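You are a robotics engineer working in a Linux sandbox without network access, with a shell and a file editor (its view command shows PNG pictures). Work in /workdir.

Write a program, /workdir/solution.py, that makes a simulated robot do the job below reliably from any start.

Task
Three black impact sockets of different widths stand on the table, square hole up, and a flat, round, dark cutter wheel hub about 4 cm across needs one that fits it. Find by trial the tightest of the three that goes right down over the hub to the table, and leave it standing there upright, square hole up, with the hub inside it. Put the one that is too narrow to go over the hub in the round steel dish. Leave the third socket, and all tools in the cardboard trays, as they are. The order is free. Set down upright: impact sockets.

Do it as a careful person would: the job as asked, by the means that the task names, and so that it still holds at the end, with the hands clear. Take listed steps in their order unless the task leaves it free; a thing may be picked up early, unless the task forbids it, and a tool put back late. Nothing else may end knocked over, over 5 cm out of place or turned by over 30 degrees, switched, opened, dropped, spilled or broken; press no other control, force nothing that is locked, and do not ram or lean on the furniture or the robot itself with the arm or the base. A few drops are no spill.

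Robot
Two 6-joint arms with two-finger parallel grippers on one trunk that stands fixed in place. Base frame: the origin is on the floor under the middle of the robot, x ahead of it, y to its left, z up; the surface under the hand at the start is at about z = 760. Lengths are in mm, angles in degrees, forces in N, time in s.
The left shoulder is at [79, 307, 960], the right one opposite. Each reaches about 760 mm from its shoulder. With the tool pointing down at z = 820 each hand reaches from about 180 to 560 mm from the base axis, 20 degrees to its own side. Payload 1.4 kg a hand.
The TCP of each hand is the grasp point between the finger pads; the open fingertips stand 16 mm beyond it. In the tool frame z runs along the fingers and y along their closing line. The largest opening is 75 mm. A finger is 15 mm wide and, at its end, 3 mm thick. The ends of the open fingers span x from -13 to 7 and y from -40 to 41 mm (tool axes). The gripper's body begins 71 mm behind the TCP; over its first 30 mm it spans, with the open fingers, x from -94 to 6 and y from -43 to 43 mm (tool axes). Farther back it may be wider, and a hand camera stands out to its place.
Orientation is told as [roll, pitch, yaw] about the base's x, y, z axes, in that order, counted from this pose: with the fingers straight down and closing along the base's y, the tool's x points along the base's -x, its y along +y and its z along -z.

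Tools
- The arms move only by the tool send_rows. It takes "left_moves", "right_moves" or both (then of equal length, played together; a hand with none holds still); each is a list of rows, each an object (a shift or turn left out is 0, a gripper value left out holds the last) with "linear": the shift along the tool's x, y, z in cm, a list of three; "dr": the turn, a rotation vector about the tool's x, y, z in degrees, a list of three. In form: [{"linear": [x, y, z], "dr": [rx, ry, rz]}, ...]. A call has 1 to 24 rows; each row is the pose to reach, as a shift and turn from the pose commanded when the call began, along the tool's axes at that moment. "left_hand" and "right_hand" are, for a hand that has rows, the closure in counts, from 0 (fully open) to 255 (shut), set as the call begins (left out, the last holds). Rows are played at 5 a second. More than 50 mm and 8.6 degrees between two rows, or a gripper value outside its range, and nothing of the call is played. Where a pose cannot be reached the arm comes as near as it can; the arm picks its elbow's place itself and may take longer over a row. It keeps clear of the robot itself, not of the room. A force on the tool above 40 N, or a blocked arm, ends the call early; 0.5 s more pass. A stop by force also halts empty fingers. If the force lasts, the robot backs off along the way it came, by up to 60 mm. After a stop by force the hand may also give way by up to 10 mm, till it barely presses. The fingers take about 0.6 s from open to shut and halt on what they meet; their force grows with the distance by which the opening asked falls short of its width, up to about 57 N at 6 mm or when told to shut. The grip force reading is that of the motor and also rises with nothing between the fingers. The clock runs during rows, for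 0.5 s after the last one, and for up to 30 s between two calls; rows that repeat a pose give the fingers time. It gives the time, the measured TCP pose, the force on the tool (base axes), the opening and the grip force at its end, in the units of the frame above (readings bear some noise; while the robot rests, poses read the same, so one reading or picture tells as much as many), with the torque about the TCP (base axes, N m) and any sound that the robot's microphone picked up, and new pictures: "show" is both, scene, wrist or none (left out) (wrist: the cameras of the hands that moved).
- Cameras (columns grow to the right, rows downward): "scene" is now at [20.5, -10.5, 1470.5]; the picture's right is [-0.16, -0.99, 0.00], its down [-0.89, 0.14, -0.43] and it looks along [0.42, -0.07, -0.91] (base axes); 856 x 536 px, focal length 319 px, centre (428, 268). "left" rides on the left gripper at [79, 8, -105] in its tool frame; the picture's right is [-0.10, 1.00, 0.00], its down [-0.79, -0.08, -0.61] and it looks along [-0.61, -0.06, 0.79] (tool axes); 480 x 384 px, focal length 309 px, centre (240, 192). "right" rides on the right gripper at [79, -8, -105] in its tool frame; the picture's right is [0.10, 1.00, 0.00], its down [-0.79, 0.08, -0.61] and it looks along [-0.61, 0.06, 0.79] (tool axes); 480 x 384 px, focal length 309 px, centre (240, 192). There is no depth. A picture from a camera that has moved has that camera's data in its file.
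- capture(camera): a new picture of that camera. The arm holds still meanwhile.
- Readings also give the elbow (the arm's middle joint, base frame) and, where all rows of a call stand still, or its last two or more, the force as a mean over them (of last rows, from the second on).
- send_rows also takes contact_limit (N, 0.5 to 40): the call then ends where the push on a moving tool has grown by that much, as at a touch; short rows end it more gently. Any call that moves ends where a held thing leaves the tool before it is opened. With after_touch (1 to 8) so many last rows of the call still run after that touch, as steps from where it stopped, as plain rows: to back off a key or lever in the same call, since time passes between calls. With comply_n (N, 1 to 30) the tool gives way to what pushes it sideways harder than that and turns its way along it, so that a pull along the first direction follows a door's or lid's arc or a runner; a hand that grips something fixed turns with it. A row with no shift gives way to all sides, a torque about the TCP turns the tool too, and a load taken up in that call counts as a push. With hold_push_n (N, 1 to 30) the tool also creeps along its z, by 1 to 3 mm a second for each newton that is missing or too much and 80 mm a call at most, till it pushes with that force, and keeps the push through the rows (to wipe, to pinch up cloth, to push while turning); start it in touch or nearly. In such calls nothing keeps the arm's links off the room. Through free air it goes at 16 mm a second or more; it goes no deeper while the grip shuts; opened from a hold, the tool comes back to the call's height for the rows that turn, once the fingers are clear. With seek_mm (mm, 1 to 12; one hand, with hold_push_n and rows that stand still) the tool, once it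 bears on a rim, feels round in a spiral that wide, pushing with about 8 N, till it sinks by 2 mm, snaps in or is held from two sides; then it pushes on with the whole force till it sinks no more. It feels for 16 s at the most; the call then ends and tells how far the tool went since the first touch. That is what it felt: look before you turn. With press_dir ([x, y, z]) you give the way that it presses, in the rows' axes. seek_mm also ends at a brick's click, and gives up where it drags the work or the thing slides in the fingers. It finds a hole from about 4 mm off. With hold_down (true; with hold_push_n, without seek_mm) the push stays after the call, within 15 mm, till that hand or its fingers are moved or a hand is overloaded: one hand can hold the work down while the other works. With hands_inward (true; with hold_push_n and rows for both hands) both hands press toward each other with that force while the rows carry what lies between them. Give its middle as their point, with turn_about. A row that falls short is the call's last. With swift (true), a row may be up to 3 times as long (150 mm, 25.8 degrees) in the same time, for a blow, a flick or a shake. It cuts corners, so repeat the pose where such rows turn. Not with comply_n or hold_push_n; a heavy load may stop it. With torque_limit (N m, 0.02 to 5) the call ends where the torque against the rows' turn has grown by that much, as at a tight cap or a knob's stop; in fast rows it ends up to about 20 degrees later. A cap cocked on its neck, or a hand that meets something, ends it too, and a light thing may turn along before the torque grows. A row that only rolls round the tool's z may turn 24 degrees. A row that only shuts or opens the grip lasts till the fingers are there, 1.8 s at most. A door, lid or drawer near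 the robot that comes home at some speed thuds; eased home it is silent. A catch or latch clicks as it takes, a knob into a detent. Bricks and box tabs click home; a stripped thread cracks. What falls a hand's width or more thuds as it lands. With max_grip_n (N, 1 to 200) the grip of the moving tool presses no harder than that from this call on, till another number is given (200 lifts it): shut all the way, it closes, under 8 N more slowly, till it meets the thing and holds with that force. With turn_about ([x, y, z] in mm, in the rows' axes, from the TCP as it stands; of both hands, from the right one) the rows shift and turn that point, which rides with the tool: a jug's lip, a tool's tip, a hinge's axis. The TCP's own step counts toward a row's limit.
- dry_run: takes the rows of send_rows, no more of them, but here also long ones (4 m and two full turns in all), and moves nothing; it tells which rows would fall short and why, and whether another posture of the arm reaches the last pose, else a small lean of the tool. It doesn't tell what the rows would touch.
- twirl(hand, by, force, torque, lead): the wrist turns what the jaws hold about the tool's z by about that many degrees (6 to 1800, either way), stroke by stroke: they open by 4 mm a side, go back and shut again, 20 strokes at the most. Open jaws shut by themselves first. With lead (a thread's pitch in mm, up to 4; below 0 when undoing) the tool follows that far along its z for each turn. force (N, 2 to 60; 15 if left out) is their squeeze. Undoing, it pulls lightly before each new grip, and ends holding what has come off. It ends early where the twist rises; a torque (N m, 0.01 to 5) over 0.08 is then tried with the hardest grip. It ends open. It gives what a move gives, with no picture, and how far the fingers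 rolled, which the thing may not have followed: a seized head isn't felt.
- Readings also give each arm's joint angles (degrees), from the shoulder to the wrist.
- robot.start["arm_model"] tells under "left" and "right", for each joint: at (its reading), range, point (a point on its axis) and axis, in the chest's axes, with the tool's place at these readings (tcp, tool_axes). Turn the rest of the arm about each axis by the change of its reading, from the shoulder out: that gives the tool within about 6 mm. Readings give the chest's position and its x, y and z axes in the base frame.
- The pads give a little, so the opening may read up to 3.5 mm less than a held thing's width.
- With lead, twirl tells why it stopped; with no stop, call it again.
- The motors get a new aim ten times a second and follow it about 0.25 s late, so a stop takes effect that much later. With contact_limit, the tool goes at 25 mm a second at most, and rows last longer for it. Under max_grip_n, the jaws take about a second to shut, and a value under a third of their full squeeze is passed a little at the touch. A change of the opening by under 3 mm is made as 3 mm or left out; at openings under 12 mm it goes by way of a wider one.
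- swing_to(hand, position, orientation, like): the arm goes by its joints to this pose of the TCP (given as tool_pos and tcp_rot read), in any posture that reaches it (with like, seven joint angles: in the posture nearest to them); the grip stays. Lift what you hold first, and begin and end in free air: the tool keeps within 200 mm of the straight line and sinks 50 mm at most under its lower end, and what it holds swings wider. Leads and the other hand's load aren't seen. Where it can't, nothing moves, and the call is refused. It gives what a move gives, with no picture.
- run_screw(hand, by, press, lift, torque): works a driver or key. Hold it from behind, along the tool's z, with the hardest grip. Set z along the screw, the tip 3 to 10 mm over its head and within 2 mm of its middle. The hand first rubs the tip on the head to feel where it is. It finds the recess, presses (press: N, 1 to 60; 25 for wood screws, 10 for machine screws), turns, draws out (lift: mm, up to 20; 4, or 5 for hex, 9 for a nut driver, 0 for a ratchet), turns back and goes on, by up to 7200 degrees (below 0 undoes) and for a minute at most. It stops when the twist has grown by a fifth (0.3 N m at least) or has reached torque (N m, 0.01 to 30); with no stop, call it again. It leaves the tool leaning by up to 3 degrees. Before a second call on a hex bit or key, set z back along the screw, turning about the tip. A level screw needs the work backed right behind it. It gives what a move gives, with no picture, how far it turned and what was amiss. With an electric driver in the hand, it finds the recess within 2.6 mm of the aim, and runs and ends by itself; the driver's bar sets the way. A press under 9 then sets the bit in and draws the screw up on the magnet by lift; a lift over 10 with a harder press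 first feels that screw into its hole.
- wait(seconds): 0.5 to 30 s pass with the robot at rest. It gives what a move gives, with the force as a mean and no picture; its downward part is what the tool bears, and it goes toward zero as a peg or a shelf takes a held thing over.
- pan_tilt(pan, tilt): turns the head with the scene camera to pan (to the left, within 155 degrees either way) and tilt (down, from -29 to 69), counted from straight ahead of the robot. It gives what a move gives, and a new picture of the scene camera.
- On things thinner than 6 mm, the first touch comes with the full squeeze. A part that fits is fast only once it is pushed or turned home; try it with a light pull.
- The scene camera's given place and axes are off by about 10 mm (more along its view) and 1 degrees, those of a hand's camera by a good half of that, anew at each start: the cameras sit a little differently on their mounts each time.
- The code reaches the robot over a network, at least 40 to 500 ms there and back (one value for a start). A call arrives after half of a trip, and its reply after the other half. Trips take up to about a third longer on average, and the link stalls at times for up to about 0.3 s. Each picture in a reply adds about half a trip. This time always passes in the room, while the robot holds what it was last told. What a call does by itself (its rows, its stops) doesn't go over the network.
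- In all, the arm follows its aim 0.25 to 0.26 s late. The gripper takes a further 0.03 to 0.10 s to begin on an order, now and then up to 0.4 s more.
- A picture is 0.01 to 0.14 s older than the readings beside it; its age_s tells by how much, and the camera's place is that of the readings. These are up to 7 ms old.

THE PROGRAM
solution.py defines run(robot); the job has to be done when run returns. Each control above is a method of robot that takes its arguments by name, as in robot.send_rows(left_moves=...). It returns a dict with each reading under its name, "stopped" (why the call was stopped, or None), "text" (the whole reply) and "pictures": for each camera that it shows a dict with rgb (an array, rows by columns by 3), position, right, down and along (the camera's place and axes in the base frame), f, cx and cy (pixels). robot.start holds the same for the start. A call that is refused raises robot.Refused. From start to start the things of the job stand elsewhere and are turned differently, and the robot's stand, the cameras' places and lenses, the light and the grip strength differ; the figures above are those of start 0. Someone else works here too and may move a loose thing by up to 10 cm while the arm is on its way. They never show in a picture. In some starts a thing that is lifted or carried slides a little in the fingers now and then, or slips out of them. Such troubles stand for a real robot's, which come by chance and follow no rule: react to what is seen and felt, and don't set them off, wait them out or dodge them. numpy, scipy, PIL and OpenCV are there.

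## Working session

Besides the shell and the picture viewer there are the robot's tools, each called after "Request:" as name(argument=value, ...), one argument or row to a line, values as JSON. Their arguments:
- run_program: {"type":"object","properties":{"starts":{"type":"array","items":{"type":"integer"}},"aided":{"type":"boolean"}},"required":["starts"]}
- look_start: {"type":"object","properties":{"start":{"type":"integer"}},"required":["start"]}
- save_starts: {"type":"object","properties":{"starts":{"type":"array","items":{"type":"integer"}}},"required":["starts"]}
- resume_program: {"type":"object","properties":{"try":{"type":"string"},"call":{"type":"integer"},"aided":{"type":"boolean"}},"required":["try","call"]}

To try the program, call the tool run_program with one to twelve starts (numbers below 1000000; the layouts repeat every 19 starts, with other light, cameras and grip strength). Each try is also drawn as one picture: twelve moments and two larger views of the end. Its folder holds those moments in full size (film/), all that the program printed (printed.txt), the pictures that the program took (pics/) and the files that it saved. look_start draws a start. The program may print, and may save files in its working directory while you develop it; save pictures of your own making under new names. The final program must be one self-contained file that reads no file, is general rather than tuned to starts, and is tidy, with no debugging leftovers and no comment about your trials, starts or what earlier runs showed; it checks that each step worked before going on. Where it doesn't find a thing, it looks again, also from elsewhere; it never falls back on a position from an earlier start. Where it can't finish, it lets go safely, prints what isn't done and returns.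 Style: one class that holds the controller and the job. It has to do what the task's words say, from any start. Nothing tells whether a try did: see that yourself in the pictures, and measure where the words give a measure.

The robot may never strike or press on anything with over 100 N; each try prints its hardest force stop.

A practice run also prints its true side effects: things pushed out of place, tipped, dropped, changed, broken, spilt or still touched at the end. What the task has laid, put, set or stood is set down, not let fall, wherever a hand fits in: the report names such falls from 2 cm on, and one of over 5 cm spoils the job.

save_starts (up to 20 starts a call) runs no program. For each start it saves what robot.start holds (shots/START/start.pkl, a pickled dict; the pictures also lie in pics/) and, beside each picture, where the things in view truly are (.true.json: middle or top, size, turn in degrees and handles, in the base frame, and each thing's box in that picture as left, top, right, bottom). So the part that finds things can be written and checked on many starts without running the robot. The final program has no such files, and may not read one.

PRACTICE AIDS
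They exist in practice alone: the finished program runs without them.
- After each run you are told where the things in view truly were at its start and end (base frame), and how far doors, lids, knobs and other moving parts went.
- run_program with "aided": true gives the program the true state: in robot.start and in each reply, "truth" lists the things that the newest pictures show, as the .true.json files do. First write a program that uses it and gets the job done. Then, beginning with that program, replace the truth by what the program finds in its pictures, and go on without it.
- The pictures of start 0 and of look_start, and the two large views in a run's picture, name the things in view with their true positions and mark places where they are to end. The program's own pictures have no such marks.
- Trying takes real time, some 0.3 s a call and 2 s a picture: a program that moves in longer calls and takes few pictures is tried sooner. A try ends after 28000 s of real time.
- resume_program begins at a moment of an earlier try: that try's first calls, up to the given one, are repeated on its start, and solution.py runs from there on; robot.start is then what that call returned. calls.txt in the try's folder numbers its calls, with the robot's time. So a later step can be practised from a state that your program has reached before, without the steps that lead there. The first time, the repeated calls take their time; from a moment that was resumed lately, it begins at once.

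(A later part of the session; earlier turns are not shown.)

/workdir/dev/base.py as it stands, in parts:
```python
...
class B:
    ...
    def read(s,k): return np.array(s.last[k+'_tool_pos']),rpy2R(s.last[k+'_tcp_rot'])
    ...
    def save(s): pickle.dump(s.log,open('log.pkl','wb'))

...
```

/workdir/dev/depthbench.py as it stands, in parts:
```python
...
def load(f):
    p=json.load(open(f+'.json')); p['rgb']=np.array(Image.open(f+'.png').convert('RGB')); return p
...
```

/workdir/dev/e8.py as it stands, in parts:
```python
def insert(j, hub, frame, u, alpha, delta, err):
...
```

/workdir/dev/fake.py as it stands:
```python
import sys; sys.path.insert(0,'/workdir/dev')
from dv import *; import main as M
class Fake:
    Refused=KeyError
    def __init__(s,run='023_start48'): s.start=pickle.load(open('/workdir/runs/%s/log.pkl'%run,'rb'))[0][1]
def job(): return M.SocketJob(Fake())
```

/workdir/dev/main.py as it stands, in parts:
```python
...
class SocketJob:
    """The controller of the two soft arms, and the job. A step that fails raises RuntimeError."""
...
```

```bash
cd /workdir; cat > /tmp/t6.py <<'EOF'
import sys; sys.path.insert(0,'/workdir/dev')
from fake import *
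import re
np.set_printoptions(suppress=True,precision=1,linewidth=200)
rows=[]
seen=set()
for run in sorted(glob.glob('/workdir/runs/0[3-9]*_start*')):
    s=int(run.split('start')[-1])
    if s in seen: continue
    try: L=pickle.load(open(run+'/log.pkl','rb')); N=open(run+'/notes.txt').read()
    except Exception: continue
    st=L[0][1]
    if 'arm_model' not in st: continue
    class F: start=st; Refused=KeyError
    j=M.SocketJob(F); side=None; got={}
    for line in N.split('\n'):
        m=re.search(r'first (left|right)',line)
        if m: side=m.group(1)
        m=re.search(r'picked eye \[([^\]]*)\]',line)
        if m and side: got[side]=np.array(m.group(1).split(),float)
    if got: seen.add(s)
    for side,e in got.items(): rows.append(np.r_[s,j.arms[side]['optics']@(-e)])
A=np.array(rows); print(len(A),'mean',A[:,1:].mean(0),'sd',A[:,1:].std(0),'min',A[:,1:].min(0),'max',A[:,1:].max(0))
EOF
OMP_NUM_THREADS=1 python /tmp/t6.py
```

```text
77 mean [ 0.4  0.2 -2.4] sd [3.8 3.  6.3] min [ -7.   -6.8 -19. ] max [10.   7.2 16. ]
```

```bash
cd /workdir; awk 'length>120' dev/main.py; python -m pyflakes dev/main.py 2>&1 | head; cp dev/main.py dev/main_v12.py; cp dev/main.py solution.py; python -c "import solution"; diff dev/main_v11.py solution.py
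```

```text
python3.13: No module named pyflakes
268a269,278
> def advanced(view, way):
>     """The view with its camera so much farther along its line of sight."""
>     return dict(view, eye=view["eye"] + way * view["axes"][2])
> 
> 
> def depth_error(view):
>     """How much nearer the scene camera is than it is told to be, going by the size of the wide socket."""
>     return max(range(-70, 71, 10), key=lambda way: max(found[0] for found in candidates(advanced(view, way), "wide")))
> 
> 
368a379
>         self.scene_shift = 0.0
592c603,605
<             places, self.scene = self.read_table(make_view(self.last["pictures"]["scene"]))
---
>             view = make_view(self.last["pictures"]["scene"])
>             self.scene_shift = self.scene_shift if self.places else depth_error(view)
>             places, self.scene = self.read_table(advanced(view, self.scene_shift))
```

Request:
run_program(
  starts=[208],
)

```text
start 208: the program ran to its end; ended at 457 s after 393 calls; force stops 0; side effects: none; picture: runs/049_start208/film.png
truly, at the start (base frame, mm): large impact socket middle [490.0, 120.0, 788.0], turned -90.0 degrees; cutter wheel hub middle [450.0, 0.0, 767.0], turned -90.0 degrees; loose impact socket middle [510.0, -100.0, 788.0], turned -90.0 degrees; dish top [460.0, -250.0, 774.0], turned -90.0 degrees; giant impact socket middle [450.0, 270.0, 802.0], turned -90.0 degrees; steel parts dish middle [460.0, -250.0, 781.0], turned -90.0 degrees; coin middle [580.0, -190.0, 761.0], turned -90.0 degrees; steel bench block middle [620.0, 300.0, 771.0], turned -90.0 degrees; lot ticket middle [630.0, -280.0, 760.0], turned -90.0 degrees
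truly, at the end (base frame, mm): large impact socket middle [461.0, -2.0, 788.0], turned -146.0 degrees; loose impact socket middle [472.0, -251.0, 802.0], turned -57.0 degrees; dish top [461.0, -248.0, 774.0], turned -91.0 degrees; giant impact socket middle [450.0, 270.0, 802.0], turned -90.0 degrees; steel flat bar middle [400.0, -570.0, 764.0], turned -90.0 degrees; steel parts dish middle [461.0, -248.0, 781.0], turned -91.0 degrees; vice jaw middle [325.0, -760.0, 830.0], slid to 0.0 (shut 0.0, open 80.0); vice screw bar middle [251.0, -760.0, 806.0], turned to 0.0 degrees (shut 0.0, open 200.0); oily rag middle [619.0, -533.0, 761.0], its own corners [[501.0, -413.0, 761.0], [500.0, -651.0, 761.0], [733.0, -656.0, 761.0], [740.0, -416.0, 761.0]], 100% lying open; steel bench block middle [620.0, 300.0, 771.0], turned -90.0 degrees; lot ticket middle [630.0, -280.0, 760.0], turned -90.0 degrees; coin middle [580.0, -190.0, 761.0], turned -90.0 degrees
truly, parts that move: vice jaw slides from 0 (shut) to 80 (open) mm: 0 at the start, 0 to 0 on the way, 0 at the end; vice screw bar turns from 0 (shut) to 200 (open) degrees: 0 at the start, 0 to 0 on the way, 0 at the end; oil sprayer trigger turns from 0 (shut) to 20 (open) degrees: -0 at the start, -0 to -0 on the way, -0 at the end; pliers handle turns from 0 (shut) to 32 (open) degrees: 1.2 at the start, 0.8 to 1.2 on the way, 0.8 at the end; cash box key turns from 0 (shut) to 90 (open) degrees: 0 at the start, 0 to 0 on the way, 0 at the end
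Starting over: the socket left the fingers
Starting over: the socket left the fingers
Starting over: the socket left the fingers
Starting over: the socket left the fingers
Done: the narrowest socket stands in the dish, the next one over the hub.
```

View /workdir/runs/049_start208/film.png

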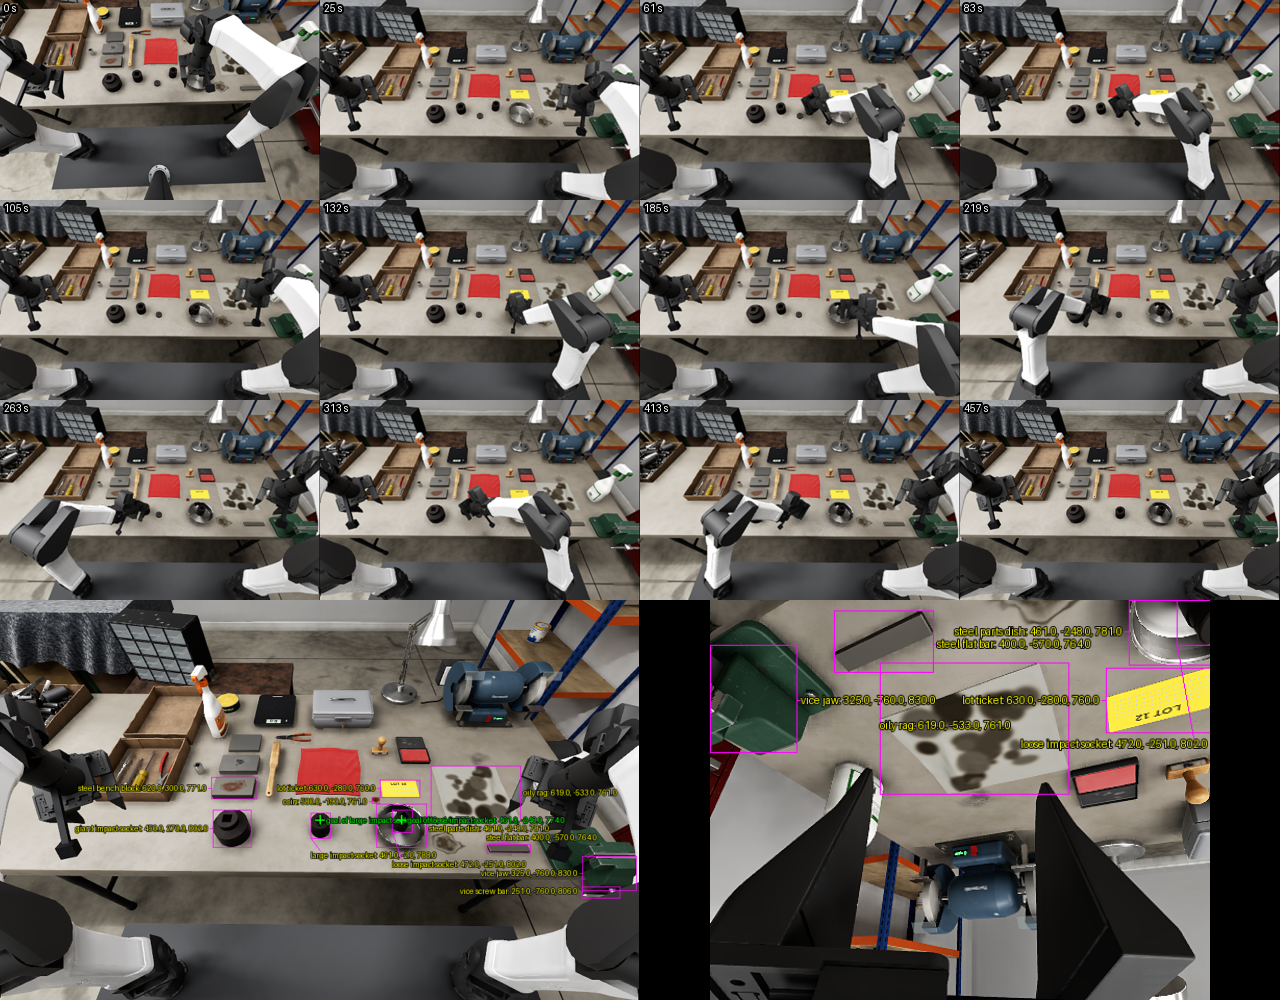

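```bash
cd /workdir; cat runs/049_start208/calls.txt | cut -c1-110 | grep -n -v swing_to | head -150; ls runs | tail -15
```

```text
12:12 13.2 s pan_tilt
18:18 31.2 s wait
19:19 31.5 s capture
23:23 36.9 s wait
24:24 37.1 s capture
26:26 40.0 s wait
27:27 40.3 s capture
29:29 43.2 s wait
30:30 43.5 s capture
32:32 46.2 s wait
33:33 46.5 s capture
34:34 48.9 s send_rows
35:35 50.2 s wait
36:36 50.5 s capture
40:40 55.1 s wait
41:41 55.4 s capture
47:47 62.1 s wait
48:48 62.4 s capture
54:54 69.1 s wait
55:55 69.4 s capture
57:57 71.9 s wait
58:58 72.2 s capture
65:65 80.1 s wait
66:66 80.4 s capture
67:67 81.9 s wait
68:68 82.2 s capture
80:80 95.5 s wait
81:81 97.7 s send_rows
91:91 108.7 s pan_tilt
97:97 118.8 s wait
98:98 119.1 s capture
101:101 127.5 s wait
102:102 127.8 s capture
104:104 130.6 s wait
105:105 130.9 s capture
107:107 133.6 s wait
108:108 133.9 s capture
110:110 136.6 s wait
111:111 137.0 s capture
112:112 139.3 s send_rows
113:113 140.6 s wait
114:114 140.9 s capture
115:115 143.0 s wait
118:118 146.3 s wait
119:119 146.6 s capture
120:120 148.8 s wait
127:127 156.5 s wait
128:128 156.8 s capture
144:144 174.0 s wait
145:145 174.3 s capture
146:146 176.4 s send_rows
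150:150 180.9 s wait
151:151 181.2 s capture
162:162 196.3 s pan_tilt
168:168 205.9 s wait
169:169 206.2 s capture
173:173 211.5 s wait
174:174 211.8 s capture
176:176 214.6 s wait
177:177 214.9 s capture
179:179 217.7 s wait
180:180 218.0 s capture
182:182 220.7 s wait
183:183 221.0 s capture
184:184 223.3 s send_rows
185:185 224.6 s wait
186:186 224.9 s capture
191:191 230.4 s wait
192:192 230.8 s capture
195:195 234.5 s wait
196:196 236.7 s send_rows
207:207 248.8 s pan_tilt
214:214 259.4 s wait
215:215 259.6 s capture
218:218 264.0 s wait
219:219 264.3 s capture
221:221 267.1 s wait
222:222 267.4 s capture
224:224 270.2 s wait
225:225 270.4 s capture
227:227 273.1 s wait
228:228 273.4 s capture
229:229 275.9 s send_rows
230:230 277.1 s wait
231:231 277.4 s capture
236:236 283.2 s wait
237:237 285.4 s send_rows
247:247 296.5 s pan_tilt
255:255 308.2 s wait
256:256 308.5 s capture
259:259 312.7 s wait
260:260 313.0 s capture
262:262 315.7 s wait
263:263 316.0 s capture
265:265 318.8 s wait
266:266 319.1 s capture
268:268 321.9 s wait
269:269 322.1 s capture
270:270 324.5 s send_rows
271:271 325.8 s wait
272:272 326.2 s capture
277:277 331.7 s wait
278:278 332.0 s capture
280:280 334.7 s wait
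281:281 337.0 s send_rows
295:295 352.3 s pan_tilt
302:302 363.1 s wait
303:303 363.4 s capture
306:306 367.5 s wait
307:307 367.8 s capture
309:309 370.6 s wait
310:310 370.9 s capture
312:312 373.6 s wait
313:313 373.9 s capture
315:315 376.7 s wait
316:316 376.9 s capture
317:317 379.4 s send_rows
318:318 380.7 s wait
319:319 381.0 s capture
324:324 386.5 s wait
325:325 386.8 s capture
333:333 395.6 s wait
334:334 395.9 s capture
340:340 403.1 s wait
341:341 403.4 s capture
343:343 405.9 s wait
344:344 406.2 s capture
346:346 408.7 s wait
347:347 409.0 s capture
349:349 411.5 s wait
350:350 411.8 s capture
352:352 414.4 s wait
353:353 414.6 s capture
359:359 421.2 s wait
360:360 421.6 s capture
376:376 438.2 s wait
377:377 438.5 s capture
378:378 440.7 s send_rows
382:382 445.1 s wait
383:383 445.4 s capture
393:393 457.0 s pan_tilt
044_start75
044_start76
045_start73
046_start76
047_start200
047_start201
047_start202
047_start203
047_start204
047_start205
047_start206
047_start207
047_start208
047_start209
049_start208
```

Request:
run_program(
  starts=[210,211,212,213,214,215,216,217,218,219,220,221],
)

```text
start 210: the program ran to its end; ended at 226 s after 232 calls; force stops 0; side effects: none; picture: runs/050_start210/film.png
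truly, at the start (base frame, mm): large impact socket middle [490.0, 70.0, 788.0], turned -90.0 degrees; cutter wheel hub middle [450.0, -50.0, 767.0], turned -90.0 degrees; loose impact socket middle [510.0, -150.0, 788.0], turned -90.0 degrees; dish top [460.0, -300.0, 774.0], turned -90.0 degrees; giant impact socket middle [450.0, 220.0, 802.0], turned -90.0 degrees; steel parts dish middle [460.0, -300.0, 781.0], turned -90.0 degrees; coin middle [580.0, -240.0, 761.0], turned -90.0 degrees; steel bench block middle [620.0, 250.0, 771.0], turned -90.0 degrees; lot ticket middle [630.0, -330.0, 760.0], turned -90.0 degrees
truly, at the end (base frame, mm): large impact socket middle [452.0, -50.0, 788.0], turned -102.0 degrees; loose impact socket middle [458.0, -304.0, 802.0], turned -61.0 degrees; dish top [460.0, -300.0, 774.0], turned -90.0 degrees; giant impact socket middle [450.0, 220.0, 802.0], turned -90.0 degrees; steel parts dish middle [460.0, -300.0, 781.0], turned -90.0 degrees; steel flat bar middle [400.0, -620.0, 764.0], turned -90.0 degrees; lot ticket middle [630.0, -330.0, 760.0], turned -90.0 degrees; coin middle [580.0, -240.0, 761.0], turned -90.0 degrees; oily rag middle [619.0, -583.0, 761.0], its own corners [[501.0, -463.0, 761.0], [500.0, -701.0, 761.0], [733.0, -706.0, 761.0], [740.0, -466.0, 761.0]], 100% lying open; steel bench block middle [620.0, 250.0, 771.0], turned -90.0 degrees; vice jaw middle [325.0, -810.0, 830.0], slid to 0.0 (shut 0.0, open 80.0); flat screwdriver middle [695.0, 590.0, 776.0], turned 0.0 degrees; chrome socket middle [700.0, 390.0, 780.0], turned -90.0 degrees
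truly, parts that move: vice jaw slides from 0 (shut) to 80 (open) mm: 0 at the start, 0 to 0 on the way, 0 at the end; vice screw bar turns from 0 (shut) to 200 (open) degrees: 0 at the start, 0 to 0 on the way, 0 at the end; pliers handle turns from 0 (shut) to 32 (open) degrees: 1.2 at the start, 1.2 to 1.2 on the way, 1.2 at the end; cash box key turns from 0 (shut) to 90 (open) degrees: 0 at the start, 0 to 0 on the way, 0 at the end
Starting over: the socket left the fingers
Done: the narrowest socket stands in the dish, the next one over the hub.

start 211: the program ran to its end; ended at 191 s after 213 calls; force stops 0; side effects: none; picture: runs/050_start211/film.png
truly, at the start (base frame, mm): large impact socket middle [690.0, 170.0, 788.0], turned -90.0 degrees; cutter wheel hub middle [650.0, 50.0, 767.0], turned -90.0 degrees; loose impact socket middle [710.0, -50.0, 788.0], turned -90.0 degrees; dish top [660.0, -200.0, 774.0], turned -90.0 degrees; giant impact socket middle [650.0, 320.0, 802.0], turned -90.0 degrees; steel parts dish middle [660.0, -200.0, 781.0], turned -90.0 degrees
truly, at the end (base frame, mm): large impact socket middle [658.0, 53.0, 788.0], turned -101.0 degrees; loose impact socket middle [657.0, -201.0, 802.0], turned -106.0 degrees; dish top [660.0, -200.0, 774.0], turned -90.0 degrees; giant impact socket middle [650.0, 320.0, 802.0], turned -90.0 degrees; vice screw bar middle [451.0, -710.0, 806.0], turned to 0.0 degrees (shut 0.0, open 200.0); steel flat bar middle [600.0, -520.0, 764.0], turned -90.0 degrees; vice jaw middle [525.0, -710.0, 830.0], slid to 0.0 (shut 0.0, open 80.0)
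truly, parts that move: vice jaw slides from 0 (shut) to 80 (open) mm: 0 at the start, 0 to 0 on the way, 0 at the end; vice screw bar turns from 0 (shut) to 200 (open) degrees: 0 at the start, 0 to 0 on the way, 0 at the end; pliers handle turns from 0 (shut) to 32 (open) degrees: 1.2 at the start, 1.2 to 1.2 on the way, 1.2 at the end; cash box key turns from 0 (shut) to 90 (open) degrees: 0 at the start, 0 to 0 on the way, 0 at the end
Done: the narrowest socket stands in the dish, the next one over the hub.

start 212: the program ran to its end; ended at 207 s after 183 calls; force stops 0; side effects: none; picture: runs/050_start212/film.png
truly, at the start (base frame, mm): large impact socket middle [540.0, 220.0, 788.0], turned -90.0 degrees; cutter wheel hub middle [500.0, 100.0, 767.0], turned -90.0 degrees; loose impact socket middle [560.0, 0.0, 788.0], turned -90.0 degrees; dish top [510.0, -150.0, 774.0], turned -90.0 degrees; giant impact socket middle [500.0, 370.0, 802.0], turned -90.0 degrees; steel parts dish middle [510.0, -150.0, 781.0], turned -90.0 degrees
truly, at the end (base frame, mm): large impact socket middle [511.0, 107.0, 788.0], turned -103.0 degrees; loose impact socket middle [511.0, -150.0, 802.0], turned -93.0 degrees; dish top [510.0, -150.0, 774.0], turned -90.0 degrees; giant impact socket middle [500.0, 370.0, 802.0], turned -90.0 degrees; steel flat bar middle [450.0, -470.0, 764.0], turned -90.0 degrees; vice jaw middle [375.0, -660.0, 830.0], slid to 0.0 (shut 0.0, open 80.0); vice screw bar middle [301.0, -660.0, 806.0], turned to 0.0 degrees (shut 0.0, open 200.0); oil sprayer trigger middle [623.0, -680.0, 985.0], turned to -0.0 degrees (shut 0.0, open 20.0); steel bench block middle [670.0, 400.0, 771.0], turned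 -90.0 degrees; steel parts dish middle [510.0, -150.0, 781.0], turned -90.0 degrees; oily rag middle [669.0, -433.0, 761.0], its own corners [[551.0, -313.0, 761.0], [550.0, -551.0, 761.0], [783.0, -556.0, 761.0], [790.0, -316.0, 761.0]], 100% lying open; oil sprayer middle [660.0, -680.0, 895.0], turned 0.0 degrees
truly, parts that move: vice jaw slides from 0 (shut) to 80 (open) mm: 0 at the start, 0 to 0 on the way, 0 at the end; vice screw bar turns from 0 (shut) to 200 (open) degrees: 0 at the start, 0 to 0 on the way, 0 at the end; oil sprayer trigger turns from 0 (shut) to 20 (open) degrees: -0 at the start, -0 to -0 on the way, -0 at the end; pliers handle turns from 0 (shut) to 32 (open) degrees: 1.2 at the start, 1.2 to 1.2 on the way, 1.2 at the end
Done: the narrowest socket stands in the dish, the next one over the hub.

start 213: the program ran to its end; ended at 173 s after 182 calls; force stops 0; side effects: none; picture: runs/050_start213/film.png
truly, at the start (base frame, mm): large impact socket middle [540.0, 120.0, 788.0], turned -90.0 degrees; cutter wheel hub middle [500.0, 0.0, 767.0], turned -90.0 degrees; loose impact socket middle [560.0, -100.0, 788.0], turned -90.0 degrees; dish top [510.0, -250.0, 774.0], turned -90.0 degrees; giant impact socket middle [500.0, 270.0, 802.0], turned -90.0 degrees; steel parts dish middle [510.0, -250.0, 781.0], turned -90.0 degrees; coin middle [630.0, -190.0, 761.0], turned -90.0 degrees; lot ticket middle [680.0, -280.0, 760.0], turned -90.0 degrees; steel flat bar middle [450.0, -570.0, 764.0], turned -90.0 degrees
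truly, at the end (base frame, mm): large impact socket middle [510.0, 5.0, 788.0], turned -104.0 degrees; loose impact socket middle [513.0, -248.0, 802.0], turned -96.0 degrees; dish top [510.0, -250.0, 774.0], turned -90.0 degrees; giant impact socket middle [500.0, 270.0, 802.0], turned -90.0 degrees; steel flat bar middle [450.0, -570.0, 764.0], turned -90.0 degrees; steel parts dish middle [510.0, -250.0, 781.0], turned -90.0 degrees; vice jaw middle [375.0, -760.0, 830.0], slid to 0.0 (shut 0.0, open 80.0); vice screw bar middle [301.0, -760.0, 806.0], turned to 0.0 degrees (shut 0.0, open 200.0); oily rag middle [669.0, -533.0, 761.0], its own corners [[551.0, -413.0, 761.0], [550.0, -651.0, 761.0], [783.0, -656.0, 761.0], [790.0, -416.0, 761.0]], 100% lying open; oil sprayer trigger middle [623.0, -780.0, 985.0], turned to -0.0 degrees (shut 0.0, open 20.0); steel bench block middle [670.0, 300.0, 771.0], turned -90.0 degrees
truly, parts that move: vice jaw slides from 0 (shut) to 80 (open) mm: 0 at the start, 0 to 0 on the way, 0 at the end; oil sprayer trigger turns from 0 (shut) to 20 (open) degrees: -0 at the start, -0 to -0 on the way, -0 at the end; vice screw bar turns from 0 (shut) to 200 (open) degrees: 0 at the start, 0 to 0 on the way, 0 at the end; pliers handle turns from 0 (shut) to 32 (open) degrees: 1.2 at the start, 0.8 to 1.2 on the way, 0.8 at the end; cash box key turns from 0 (shut) to 90 (open) degrees: 0 at the start, 0 to 0 on the way, 0 at the end
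Done: the narrowest socket stands in the dish, the next one over the hub.

start 214: the program ran to its end; ended at 177 s after 201 calls; force stops 0; side effects: none; picture: runs/050_start214/film.png
truly, at the start (base frame, mm): large impact socket middle [490.0, 120.0, 788.0], turned -90.0 degrees; cutter wheel hub middle [450.0, 0.0, 767.0], turned -90.0 degrees; loose impact socket middle [510.0, -100.0, 788.0], turned -90.0 degrees; giant impact socket middle [450.0, 270.0, 802.0], turned -90.0 degrees; steel parts dish middle [460.0, -250.0, 781.0], turned -90.0 degrees; coin middle [580.0, -190.0, 761.0], turned -90.0 degrees; lot ticket middle [630.0, -280.0, 760.0], turned -90.0 degrees; steel bench block middle [620.0, 300.0, 771.0], turned -90.0 degrees
truly, at the end (base frame, mm): large impact socket middle [459.0, 5.0, 788.0], turned -107.0 degrees; loose impact socket middle [455.0, -249.0, 802.0], turned -100.0 degrees; dish top [460.0, -250.0, 774.0], turned -90.0 degrees; giant impact socket middle [450.0, 270.0, 802.0], turned -90.0 degrees; steel flat bar middle [400.0, -570.0, 764.0], turned -90.0 degrees; steel parts dish middle [460.0, -250.0, 781.0], turned -90.0 degrees; vice jaw middle [325.0, -760.0, 830.0], slid to 0.0 (shut 0.0, open 80.0); steel bench block middle [620.0, 300.0, 771.0], turned -90.0 degrees; oily rag middle [619.0, -533.0, 761.0], its own corners [[501.0, -413.0, 761.0], [500.0, -651.0, 761.0], [733.0, -656.0, 761.0], [740.0, -416.0, 761.0]], 100% lying open; lot ticket middle [630.0, -280.0, 760.0], turned -90.0 degrees; chrome socket middle [700.0, 440.0, 780.0], turned -90.0 degrees; coin middle [580.0, -190.0, 761.0], turned -90.0 degrees
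truly, parts that move: vice jaw slides from 0 (shut) to 80 (open) mm: 0 at the start, 0 to 0 on the way, 0 at the end; pliers handle turns from 0 (shut) to 32 (open) degrees: 1.2 at the start, 0.8 to 1.2 on the way, 0.8 at the end; oil sprayer trigger turns from 0 (shut) to 20 (open) degrees: -0 at the start, -0 to -0 on the way, -0 at the end
Starting over: the narrow socket is not where it was
Done: the narrowest socket stands in the dish, the next one over the hub.

start 215: the program ran to its end; ended at 211 s after 222 calls; force stops 0; side effects: none; picture: runs/050_start215/film.png
truly, at the start (base frame, mm): large impact socket middle [590.0, 270.0, 788.0], turned -90.0 degrees; cutter wheel hub middle [550.0, 150.0, 767.0], turned -90.0 degrees; loose impact socket middle [610.0, 50.0, 788.0], turned -90.0 degrees; dish top [560.0, -100.0, 774.0], turned -90.0 degrees; giant impact socket middle [550.0, 420.0, 802.0], turned -90.0 degrees; steel parts dish middle [560.0, -100.0, 781.0], turned -90.0 degrees; coin middle [680.0, -40.0, 761.0], turned -90.0 degrees; steel flat bar middle [500.0, -420.0, 764.0], turned -90.0 degrees
truly, at the end (base frame, mm): large impact socket middle [562.0, 147.0, 788.0], turned -103.0 degrees; loose impact socket middle [559.0, -102.0, 802.0], turned -158.0 degrees; dish top [560.0, -100.0, 774.0], turned -90.0 degrees; giant impact socket middle [550.0, 420.0, 802.0], turned -90.0 degrees; vice jaw middle [426.0, -610.0, 830.0], slid to 0.0 (shut 0.0, open 80.0); vice screw bar middle [351.0, -610.0, 806.0], turned to 0.0 degrees (shut 0.0, open 200.0); steel flat bar middle [500.0, -420.0, 764.0], turned -90.0 degrees; oil sprayer trigger middle [673.0, -630.0, 985.0], turned to -0.0 degrees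 (shut 0.0, open 20.0)
truly, parts that move: oil sprayer trigger turns from 0 (shut) to 20 (open) degrees: -0 at the start, -0 to -0 on the way, -0 at the end; vice jaw slides from 0 (shut) to 80 (open) mm: 0 at the start, 0 to 0 on the way, 0 at the end; vice screw bar turns from 0 (shut) to 200 (open) degrees: 0 at the start, 0 to 0 on the way, 0 at the end; pliers handle turns from 0 (shut) to 32 (open) degrees: 1.2 at the start, 1.2 to 1.2 on the way, 1.2 at the end
Starting over: the narrow socket is not where it was
Done: the narrowest socket stands in the dish, the next one over the hub.

start 216: the program ran to its end; ended at 241 s after 186 calls; force stops 0; side effects: none; picture: runs/050_start216/film.png
truly, at the start (base frame, mm): large impact socket middle [540.0, 70.0, 788.0], turned -90.0 degrees; cutter wheel hub middle [500.0, -50.0, 767.0], turned -90.0 degrees; loose impact socket middle [560.0, -150.0, 788.0], turned -90.0 degrees; dish top [510.0, -300.0, 774.0], turned -90.0 degrees; giant impact socket middle [500.0, 220.0, 802.0], turned -90.0 degrees; steel parts dish middle [510.0, -300.0, 781.0], turned -90.0 degrees; coin middle [630.0, -240.0, 761.0], turned -90.0 degrees; lot ticket middle [680.0, -330.0, 760.0], turned -90.0 degrees; steel flat bar middle [450.0, -620.0, 764.0], turned -90.0 degrees
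truly, at the end (base frame, mm): large impact socket middle [514.0, -46.0, 788.0], turned -102.0 degrees; loose impact socket middle [513.0, -299.0, 802.0], turned -107.0 degrees; dish top [510.0, -300.0, 774.0], turned -90.0 degrees; giant impact socket middle [500.0, 220.0, 802.0], turned -90.0 degrees; steel flat bar middle [450.0, -620.0, 764.0], turned -90.0 degrees; steel parts dish middle [510.0, -300.0, 781.0], turned -90.0 degrees; vice jaw middle [375.0, -810.0, 830.0], slid to 0.0 (shut 0.0, open 80.0); vice screw bar middle [301.0, -810.0, 806.0], turned to 0.0 degrees (shut 0.0, open 200.0)
truly, parts that move: vice jaw slides from 0 (shut) to 80 (open) mm: 0 at the start, 0 to 0 on the way, 0 at the end; vice screw bar turns from 0 (shut) to 200 (open) degrees: 0 at the start, 0 to 0 on the way, 0 at the end; pliers handle turns from 0 (shut) to 32 (open) degrees: 1.2 at the start, 0.8 to 1.2 on the way, 0.8 at the end; cash box key turns from 0 (shut) to 90 (open) degrees: 0 at the start, 0 to 0 on the way, 0 at the end
Done: the narrowest socket stands in the dish, the next one over the hub.

start 217: the program ran to its end; ended at 280 s after 285 calls; force stops 0; side effects: none; picture: runs/050_start217/film.png
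truly, at the start (base frame, mm): large impact socket middle [690.0, 70.0, 788.0], turned -90.0 degrees; cutter wheel hub middle [650.0, -50.0, 767.0], turned -90.0 degrees; loose impact socket middle [710.0, -150.0, 788.0], turned -90.0 degrees; dish top [660.0, -300.0, 774.0], turned -90.0 degrees; giant impact socket middle [650.0, 220.0, 802.0], turned -90.0 degrees; steel parts dish middle [660.0, -300.0, 781.0], turned -90.0 degrees
truly, at the end (base frame, mm): large impact socket middle [659.0, -45.0, 788.0], turned -103.0 degrees; cutter wheel hub middle [659.0, -45.0, 767.0], turned -90.0 degrees; loose impact socket middle [655.0, -302.0, 802.0], turned -100.0 degrees; dish top [660.0, -300.0, 774.0], turned -90.0 degrees; giant impact socket middle [650.0, 220.0, 802.0], turned -90.0 degrees; steel flat bar middle [600.0, -620.0, 764.0], turned -90.0 degrees; steel parts dish middle [660.0, -300.0, 781.0], turned -90.0 degrees; vice screw bar middle [451.0, -810.0, 806.0], turned to 0.0 degrees (shut 0.0, open 200.0)
truly, parts that move: vice jaw slides from 0 (shut) to 80 (open) mm: 0 at the start, 0 to 0 on the way, 0 at the end; vice screw bar turns from 0 (shut) to 200 (open) degrees: 0 at the start, 0 to 0 on the way, 0 at the end; pliers handle turns from 0 (shut) to 32 (open) degrees: 1.2 at the start, 1.2 to 1.2 on the way, 1.2 at the end
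Starting over: the narrow socket is not where it was
Done: the narrowest socket stands in the dish, the next one over the hub.

start 218: the program ran to its end; ended at 201 s after 189 calls; force stops 0; side effects: none; picture: runs/050_start218/film.png
truly, at the start (base frame, mm): large impact socket middle [490.0, 270.0, 788.0], turned -90.0 degrees; cutter wheel hub middle [450.0, 150.0, 767.0], turned -90.0 degrees; loose impact socket middle [510.0, 50.0, 788.0], turned -90.0 degrees; dish top [460.0, -100.0, 774.0], turned -90.0 degrees; giant impact socket middle [450.0, 420.0, 802.0], turned -90.0 degrees; steel parts dish middle [460.0, -100.0, 781.0], turned -90.0 degrees; coin middle [580.0, -40.0, 761.0], turned -90.0 degrees; steel bench block middle [620.0, 450.0, 771.0], turned -90.0 degrees
truly, at the end (base frame, mm): large impact socket middle [465.0, 143.0, 788.0], turned -109.0 degrees; loose impact socket middle [464.0, -102.0, 802.0], turned -106.0 degrees; dish top [460.0, -100.0, 774.0], turned -90.0 degrees; giant impact socket middle [450.0, 420.0, 802.0], turned -90.0 degrees; vice jaw middle [325.0, -610.0, 830.0], slid to 0.0 (shut 0.0, open 80.0); steel flat bar middle [400.0, -420.0, 764.0], turned -90.0 degrees; vice screw bar middle [251.0, -610.0, 806.0], turned to 0.0 degrees (shut 0.0, open 200.0); oil sprayer trigger middle [573.0, -630.0, 985.0], turned to -0.0 degrees (shut 0.0, open 20.0); oil sprayer middle [610.0, -630.0, 895.0], turned 0.0 degrees; steel bench block middle [620.0, 450.0, 771.0], turned -90.0 degrees; oily rag middle [619.0, -383.0, 761.0], its own corners [[501.0, -263.0, 761.0], [500.0, -501.0, 761.0], [733.0, -506.0, 761.0], [740.0, -266.0, 761.0]], 100% lying open
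truly, parts that move: vice jaw slides from 0 (shut) to 80 (open) mm: 0 at the start, 0 to 0 on the way, 0 at the end; vice screw bar turns from 0 (shut) to 200 (open) degrees: 0 at the start, 0 to 0 on the way, 0 at the end; oil sprayer trigger turns from 0 (shut) to 20 (open) degrees: -0 at the start, -0 to -0 on the way, -0 at the end
Done: the narrowest socket stands in the dish, the next one over the hub.

start 219: the program ran to its end; ended at 227 s after 260 calls; force stops 0; side effects: none; picture: runs/050_start219/film.png
truly, at the start (base frame, mm): large impact socket middle [540.0, 70.0, 788.0], turned -90.0 degrees; cutter wheel hub middle [500.0, -50.0, 767.0], turned -90.0 degrees; loose impact socket middle [560.0, -150.0, 788.0], turned -90.0 degrees; dish top [510.0, -300.0, 774.0], turned -90.0 degrees; giant impact socket middle [500.0, 220.0, 802.0], turned -90.0 degrees; steel parts dish middle [510.0, -300.0, 781.0], turned -90.0 degrees; coin middle [630.0, -240.0, 761.0], turned -90.0 degrees; lot ticket middle [680.0, -330.0, 760.0], turned -90.0 degrees
truly, at the end (base frame, mm): large impact socket middle [510.0, -49.0, 788.0], turned -99.0 degrees; cutter wheel hub middle [510.0, -48.0, 767.0], turned -91.0 degrees; loose impact socket middle [513.0, -298.0, 802.0], turned -113.0 degrees; dish top [510.0, -300.0, 774.0], turned -90.0 degrees; giant impact socket middle [500.0, 220.0, 802.0], turned -90.0 degrees; steel parts dish middle [510.0, -300.0, 781.0], turned -90.0 degrees; steel flat bar middle [450.0, -620.0, 764.0], turned -90.0 degrees; vice jaw middle [375.0, -810.0, 830.0], slid to 0.0 (shut 0.0, open 80.0); vice screw bar middle [301.0, -810.0, 806.0], turned to 0.0 degrees (shut 0.0, open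 200.0); coin middle [630.0, -240.0, 761.0], turned -90.0 degrees
truly, parts that move: vice jaw slides from 0 (shut) to 80 (open) mm: 0 at the start, 0 to 0 on the way, 0 at the end; vice screw bar turns from 0 (shut) to 200 (open) degrees: 0 at the start, 0 to 0 on the way, 0 at the end; pliers handle turns from 0 (shut) to 32 (open) degrees: 1.2 at the start, 0.8 to 1.2 on the way, 1.2 at the end; cash box key turns from 0 (shut) to 90 (open) degrees: 0 at the start, 0 to 0 on the way, 0 at the end
Starting over: the socket left the fingers
Starting over: the middle socket is not where it was
Done: the narrowest socket stands in the dish, the next one over the hub.

start 220: the program ran to its end; ended at 418 s after 417 calls; force stops 0; side effects: none; picture: runs/050_start220/film.png
truly, at the start (base frame, mm): large impact socket middle [540.0, 70.0, 788.0], turned -90.0 degrees; cutter wheel hub middle [500.0, -50.0, 767.0], turned -90.0 degrees; loose impact socket middle [560.0, -150.0, 788.0], turned -90.0 degrees; dish top [510.0, -300.0, 774.0], turned -90.0 degrees; giant impact socket middle [500.0, 220.0, 802.0], turned -90.0 degrees; steel parts dish middle [510.0, -300.0, 781.0], turned -90.0 degrees; coin middle [630.0, -240.0, 761.0], turned -90.0 degrees; lot ticket middle [680.0, -330.0, 760.0], turned -90.0 degrees
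truly, at the end (base frame, mm): large impact socket middle [505.0, -38.0, 788.0], turned -106.0 degrees; loose impact socket middle [536.0, -294.0, 802.0], turned -177.0 degrees; dish top [535.0, -295.0, 774.0], turned -89.0 degrees; giant impact socket middle [500.0, 220.0, 802.0], turned -90.0 degrees; steel flat bar middle [450.0, -620.0, 764.0], turned -90.0 degrees; steel parts dish middle [535.0, -295.0, 781.0], turned -89.0 degrees; vice jaw middle [375.0, -810.0, 830.0], slid to 0.0 (shut 0.0, open 80.0); vice screw bar middle [301.0, -810.0, 806.0], turned to 0.0 degrees (shut 0.0, open 200.0)
truly, parts that move: vice jaw slides from 0 (shut) to 80 (open) mm: 0 at the start, 0 to 0 on the way, 0 at the end; vice screw bar turns from 0 (shut) to 200 (open) degrees: 0 at the start, 0 to 0 on the way, 0 at the end; cash box key turns from 0 (shut) to 90 (open) degrees: 0 at the start, 0 to 0 on the way, 0 at the end; pliers handle turns from 0 (shut) to 32 (open) degrees: 1.2 at the start, 0.8 to 1.2 on the way, 0.8 at the end
Starting over: the narrow socket is not where it was
Starting over: the hand does not settle round the narrow socket
Starting over: the hub is not under the socket
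Starting over: the socket left the fingers
Done: the narrowest socket stands in the dish, the next one over the hub.

start 221: the program ran to its end; ended at 170 s after 196 calls; force stops 0; side effects: none; picture: runs/050_start221/film.png
truly, at the start (base frame, mm): large impact socket middle [540.0, 120.0, 788.0], turned -90.0 degrees; cutter wheel hub middle [500.0, 0.0, 767.0], turned -90.0 degrees; loose impact socket middle [560.0, -100.0, 788.0], turned -90.0 degrees; giant impact socket middle [500.0, 270.0, 802.0], turned -90.0 degrees; steel parts dish middle [510.0, -250.0, 781.0], turned -90.0 degrees; coin middle [630.0, -190.0, 761.0], turned -90.0 degrees
truly, at the end (base frame, mm): large impact socket middle [516.0, 9.0, 788.0], turned -101.0 degrees; loose impact socket middle [508.0, -252.0, 802.0], turned -97.0 degrees; dish top [510.0, -250.0, 774.0], turned -90.0 degrees; giant impact socket middle [500.0, 270.0, 802.0], turned -90.0 degrees; steel flat bar middle [450.0, -570.0, 764.0], turned -90.0 degrees; steel parts dish middle [510.0, -250.0, 781.0], turned -90.0 degrees; vice jaw middle [375.0, -760.0, 830.0], slid to 0.0 (shut 0.0, open 80.0); vice screw bar middle [301.0, -760.0, 806.0], turned to 0.0 degrees (shut 0.0, open 200.0); oil sprayer trigger middle [623.0, -780.0, 985.0], turned to -0.0 degrees (shut 0.0, open 20.0); oily rag middle [669.0, -533.0, 761.0], its own corners [[551.0, -413.0, 761.0], [550.0, -651.0, 761.0], [783.0, -656.0, 761.0], [790.0, -416.0, 761.0]], 100% lying open
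truly, parts that move: vice jaw slides from 0 (shut) to 80 (open) mm: 0 at the start, 0 to 0 on the way, 0 at the end; vice screw bar turns from 0 (shut) to 200 (open) degrees: 0 at the start, 0 to 0 on the way, 0 at the end; oil sprayer trigger turns from 0 (shut) to 20 (open) degrees: -0 at the start, -0 to -0 on the way, -0 at the end; pliers handle turns from 0 (shut) to 32 (open) degrees: 1.2 at the start, 0.8 to 1.2 on the way, 0.8 at the end; cash box key turns from 0 (shut) to 90 (open) degrees: 0 at the start, 0 to 0 on the way, 0 at the end
Done: the narrowest socket stands in the dish, the next one over the hub.
```

View /workdir/runs/050_start220/film.png

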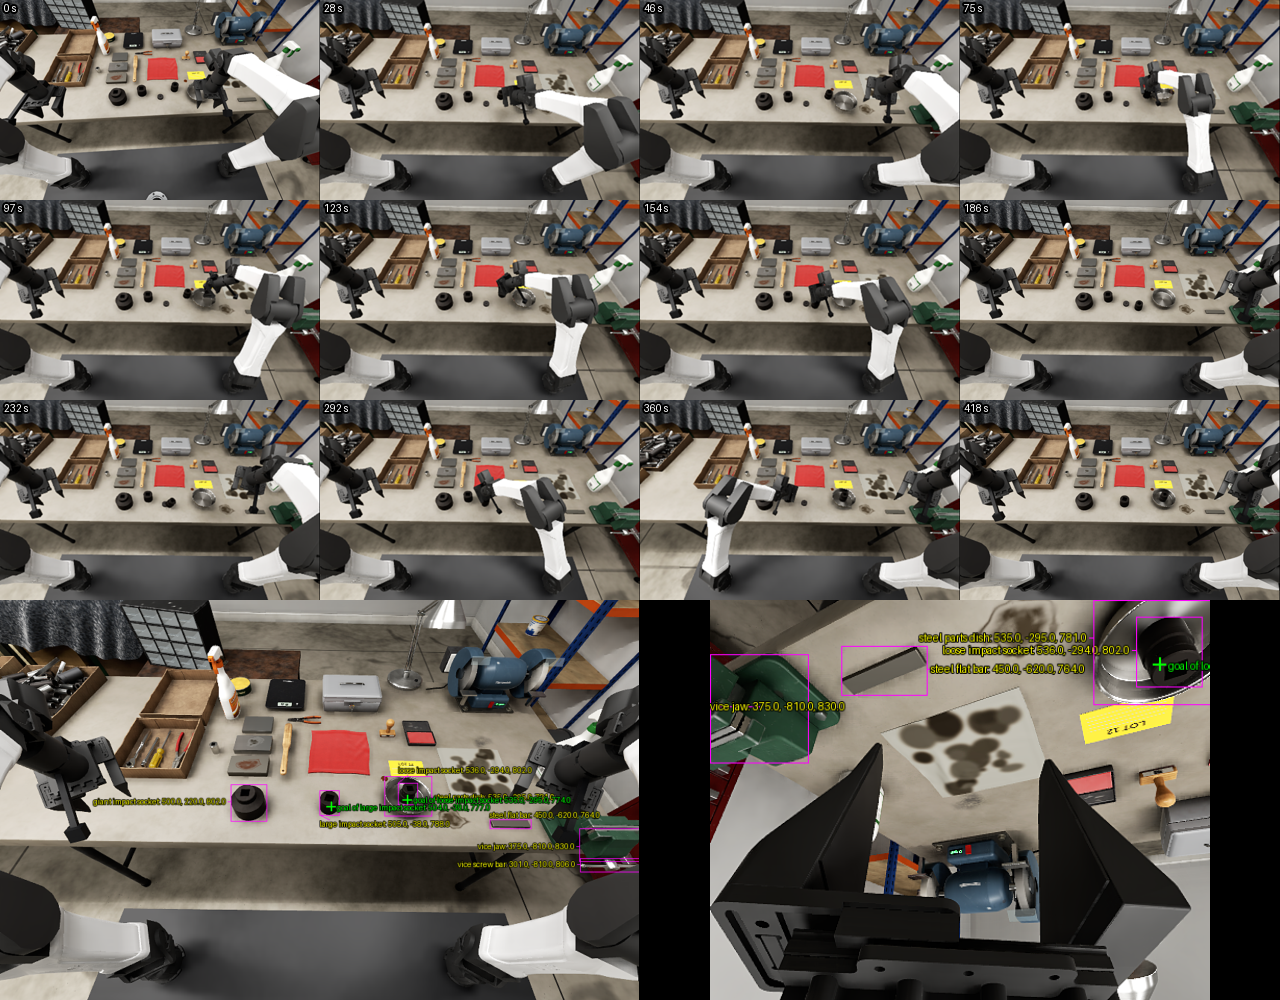

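```bash
cd /workdir; cat runs/050_start220/calls.txt | cut -c1-110 | grep -v -E "swing_to|wait" | awk '{printf "%s:%s:%s  ", $1,$2,$4}'; echo; ls runs/050_start220/pics/*.png | xargs -n1 basename | tr '\n' ' '
```

```text
11:10.3:pan_tilt  18:27.7:capture  22:31.7:capture  31:40.6:pan_tilt  38:49.8:capture  42:53.7:capture  45:56.2:capture  48:58.6:capture  51:61.1:capture  54:63.5:capture  57:65.9:capture  60:68.3:capture  63:70.7:capture  66:73.1:capture  69:75.5:capture  79:85.3:pan_tilt  89:96.8:capture  93:100.5:capture  96:102.9:capture  99:105.4:capture  102:107.8:capture  103:109.9:send_rows  105:111.2:capture  111:117.0:capture  120:125.7:capture  125:130.3:capture  129:134.2:capture  133:138.2:capture  137:142.1:capture  141:146.1:capture  144:149.3:capture  165:168.2:capture  166:170.6:send_rows  171:174.5:capture  180:186.1:pan_tilt  187:195.7:capture  191:199.6:capture  194:202.2:capture  197:204.7:capture  200:207.2:capture  201:209.3:send_rows  203:210.7:capture  208:214.7:capture  213:218.8:capture  218:225.0:send_rows  229:235.4:pan_tilt  239:252.3:capture  243:260.0:capture  246:262.6:capture  249:265.1:capture  252:267.6:capture  253:269.8:send_rows  255:271.1:capture  259:274.1:capture  267:281.7:capture  273:286.9:capture  276:289.2:capture  279:291.5:capture  286:297.4:capture  288:298.8:capture  302:310.8:capture  319:325.9:capture  320:327.9:send_rows  325:331.9:capture  332:341.4:pan_tilt  340:351.0:capture  344:354.7:capture  347:357.2:capture  350:359.7:capture  353:362.1:capture  354:364.3:send_rows  356:365.6:capture  362:370.4:capture  367:374.4:capture  374:380.2:capture  377:382.5:capture  380:384.8:capture  383:387.1:capture  386:389.3:capture  393:395.1:capture  399:399.9:capture  400:401.9:send_rows  405:405.8:capture  417:417.5:pan_tilt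  
000_left.png 000_right.png 000_scene.png 012_scene.png 021_right.png 025_right.png 036_scene.png 044_right.png 049_right.png 052_right.png 056_right.png 059_right.png 063_right.png 066_right.png 069_right.png 073_right.png 076_right.png 080_right.png 091_scene.png 103_right.png 107_right.png 111_right.png 114_right.png 117_right.png 121_right.png 128_right.png 138_right.png 144_right.png 148_right.png 153_right.png 157_right.png 162_right.png 165_right.png 188_right.png 195_right.png 205_scene.png 212_right.png 217_right.png 220_right.png 223_right.png 226_right.png 230_right.png 235_right.png 240_right.png 258_scene.png 269_right.png 273_right.png 277_right.png 280_right.png 283_right.png 286_right.png 290_right.png 299_right.png 305_right.png 308_right.png 311_right.png 319_right.png 321_right.png 336_right.png 354_right.png 360_right.png 367_scene.png 375_left.png 379_left.png 382_left.png 386_left.png 389_left.png 392_left.png 398_left.png 403_left.png 411_left.png 414_left.png 417_left.png 420_left.png 423_left.png 430_left.png 437_left.png 443_left.png 455_scene.png 
```

```bash
cd /workdir; python - <<'EOF'
from PIL import Image, ImageDraw
d='runs/050_start220/pics/'
sc=['012','036','091','205','258','367']
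im=Image.new('RGB',(1280,1180))
for i,s in enumerate(sc):
    p=Image.open(d+s+'_scene.png').convert('RGB').crop((330,200,590,330)).resize((426,213),Image.LANCZOS); ImageDraw.Draw(p).text((3,3),s,fill='yellow'); im.paste(p,(426*(i%3),213*(i//3)))
hs=['044','049','052','056','059','066','080','103','111','117','121','128']
for i,s in enumerate(hs):
    p=Image.open(d+s+'_right.png').convert('RGB').resize((320,250)); ImageDraw.Draw(p).text((3,3),s,fill='yellow'); im.paste(p,(320*(i%4),426+250*(i//4)))
im.save('/tmp/v220.png')
EOF
```

```text
(no output)
```

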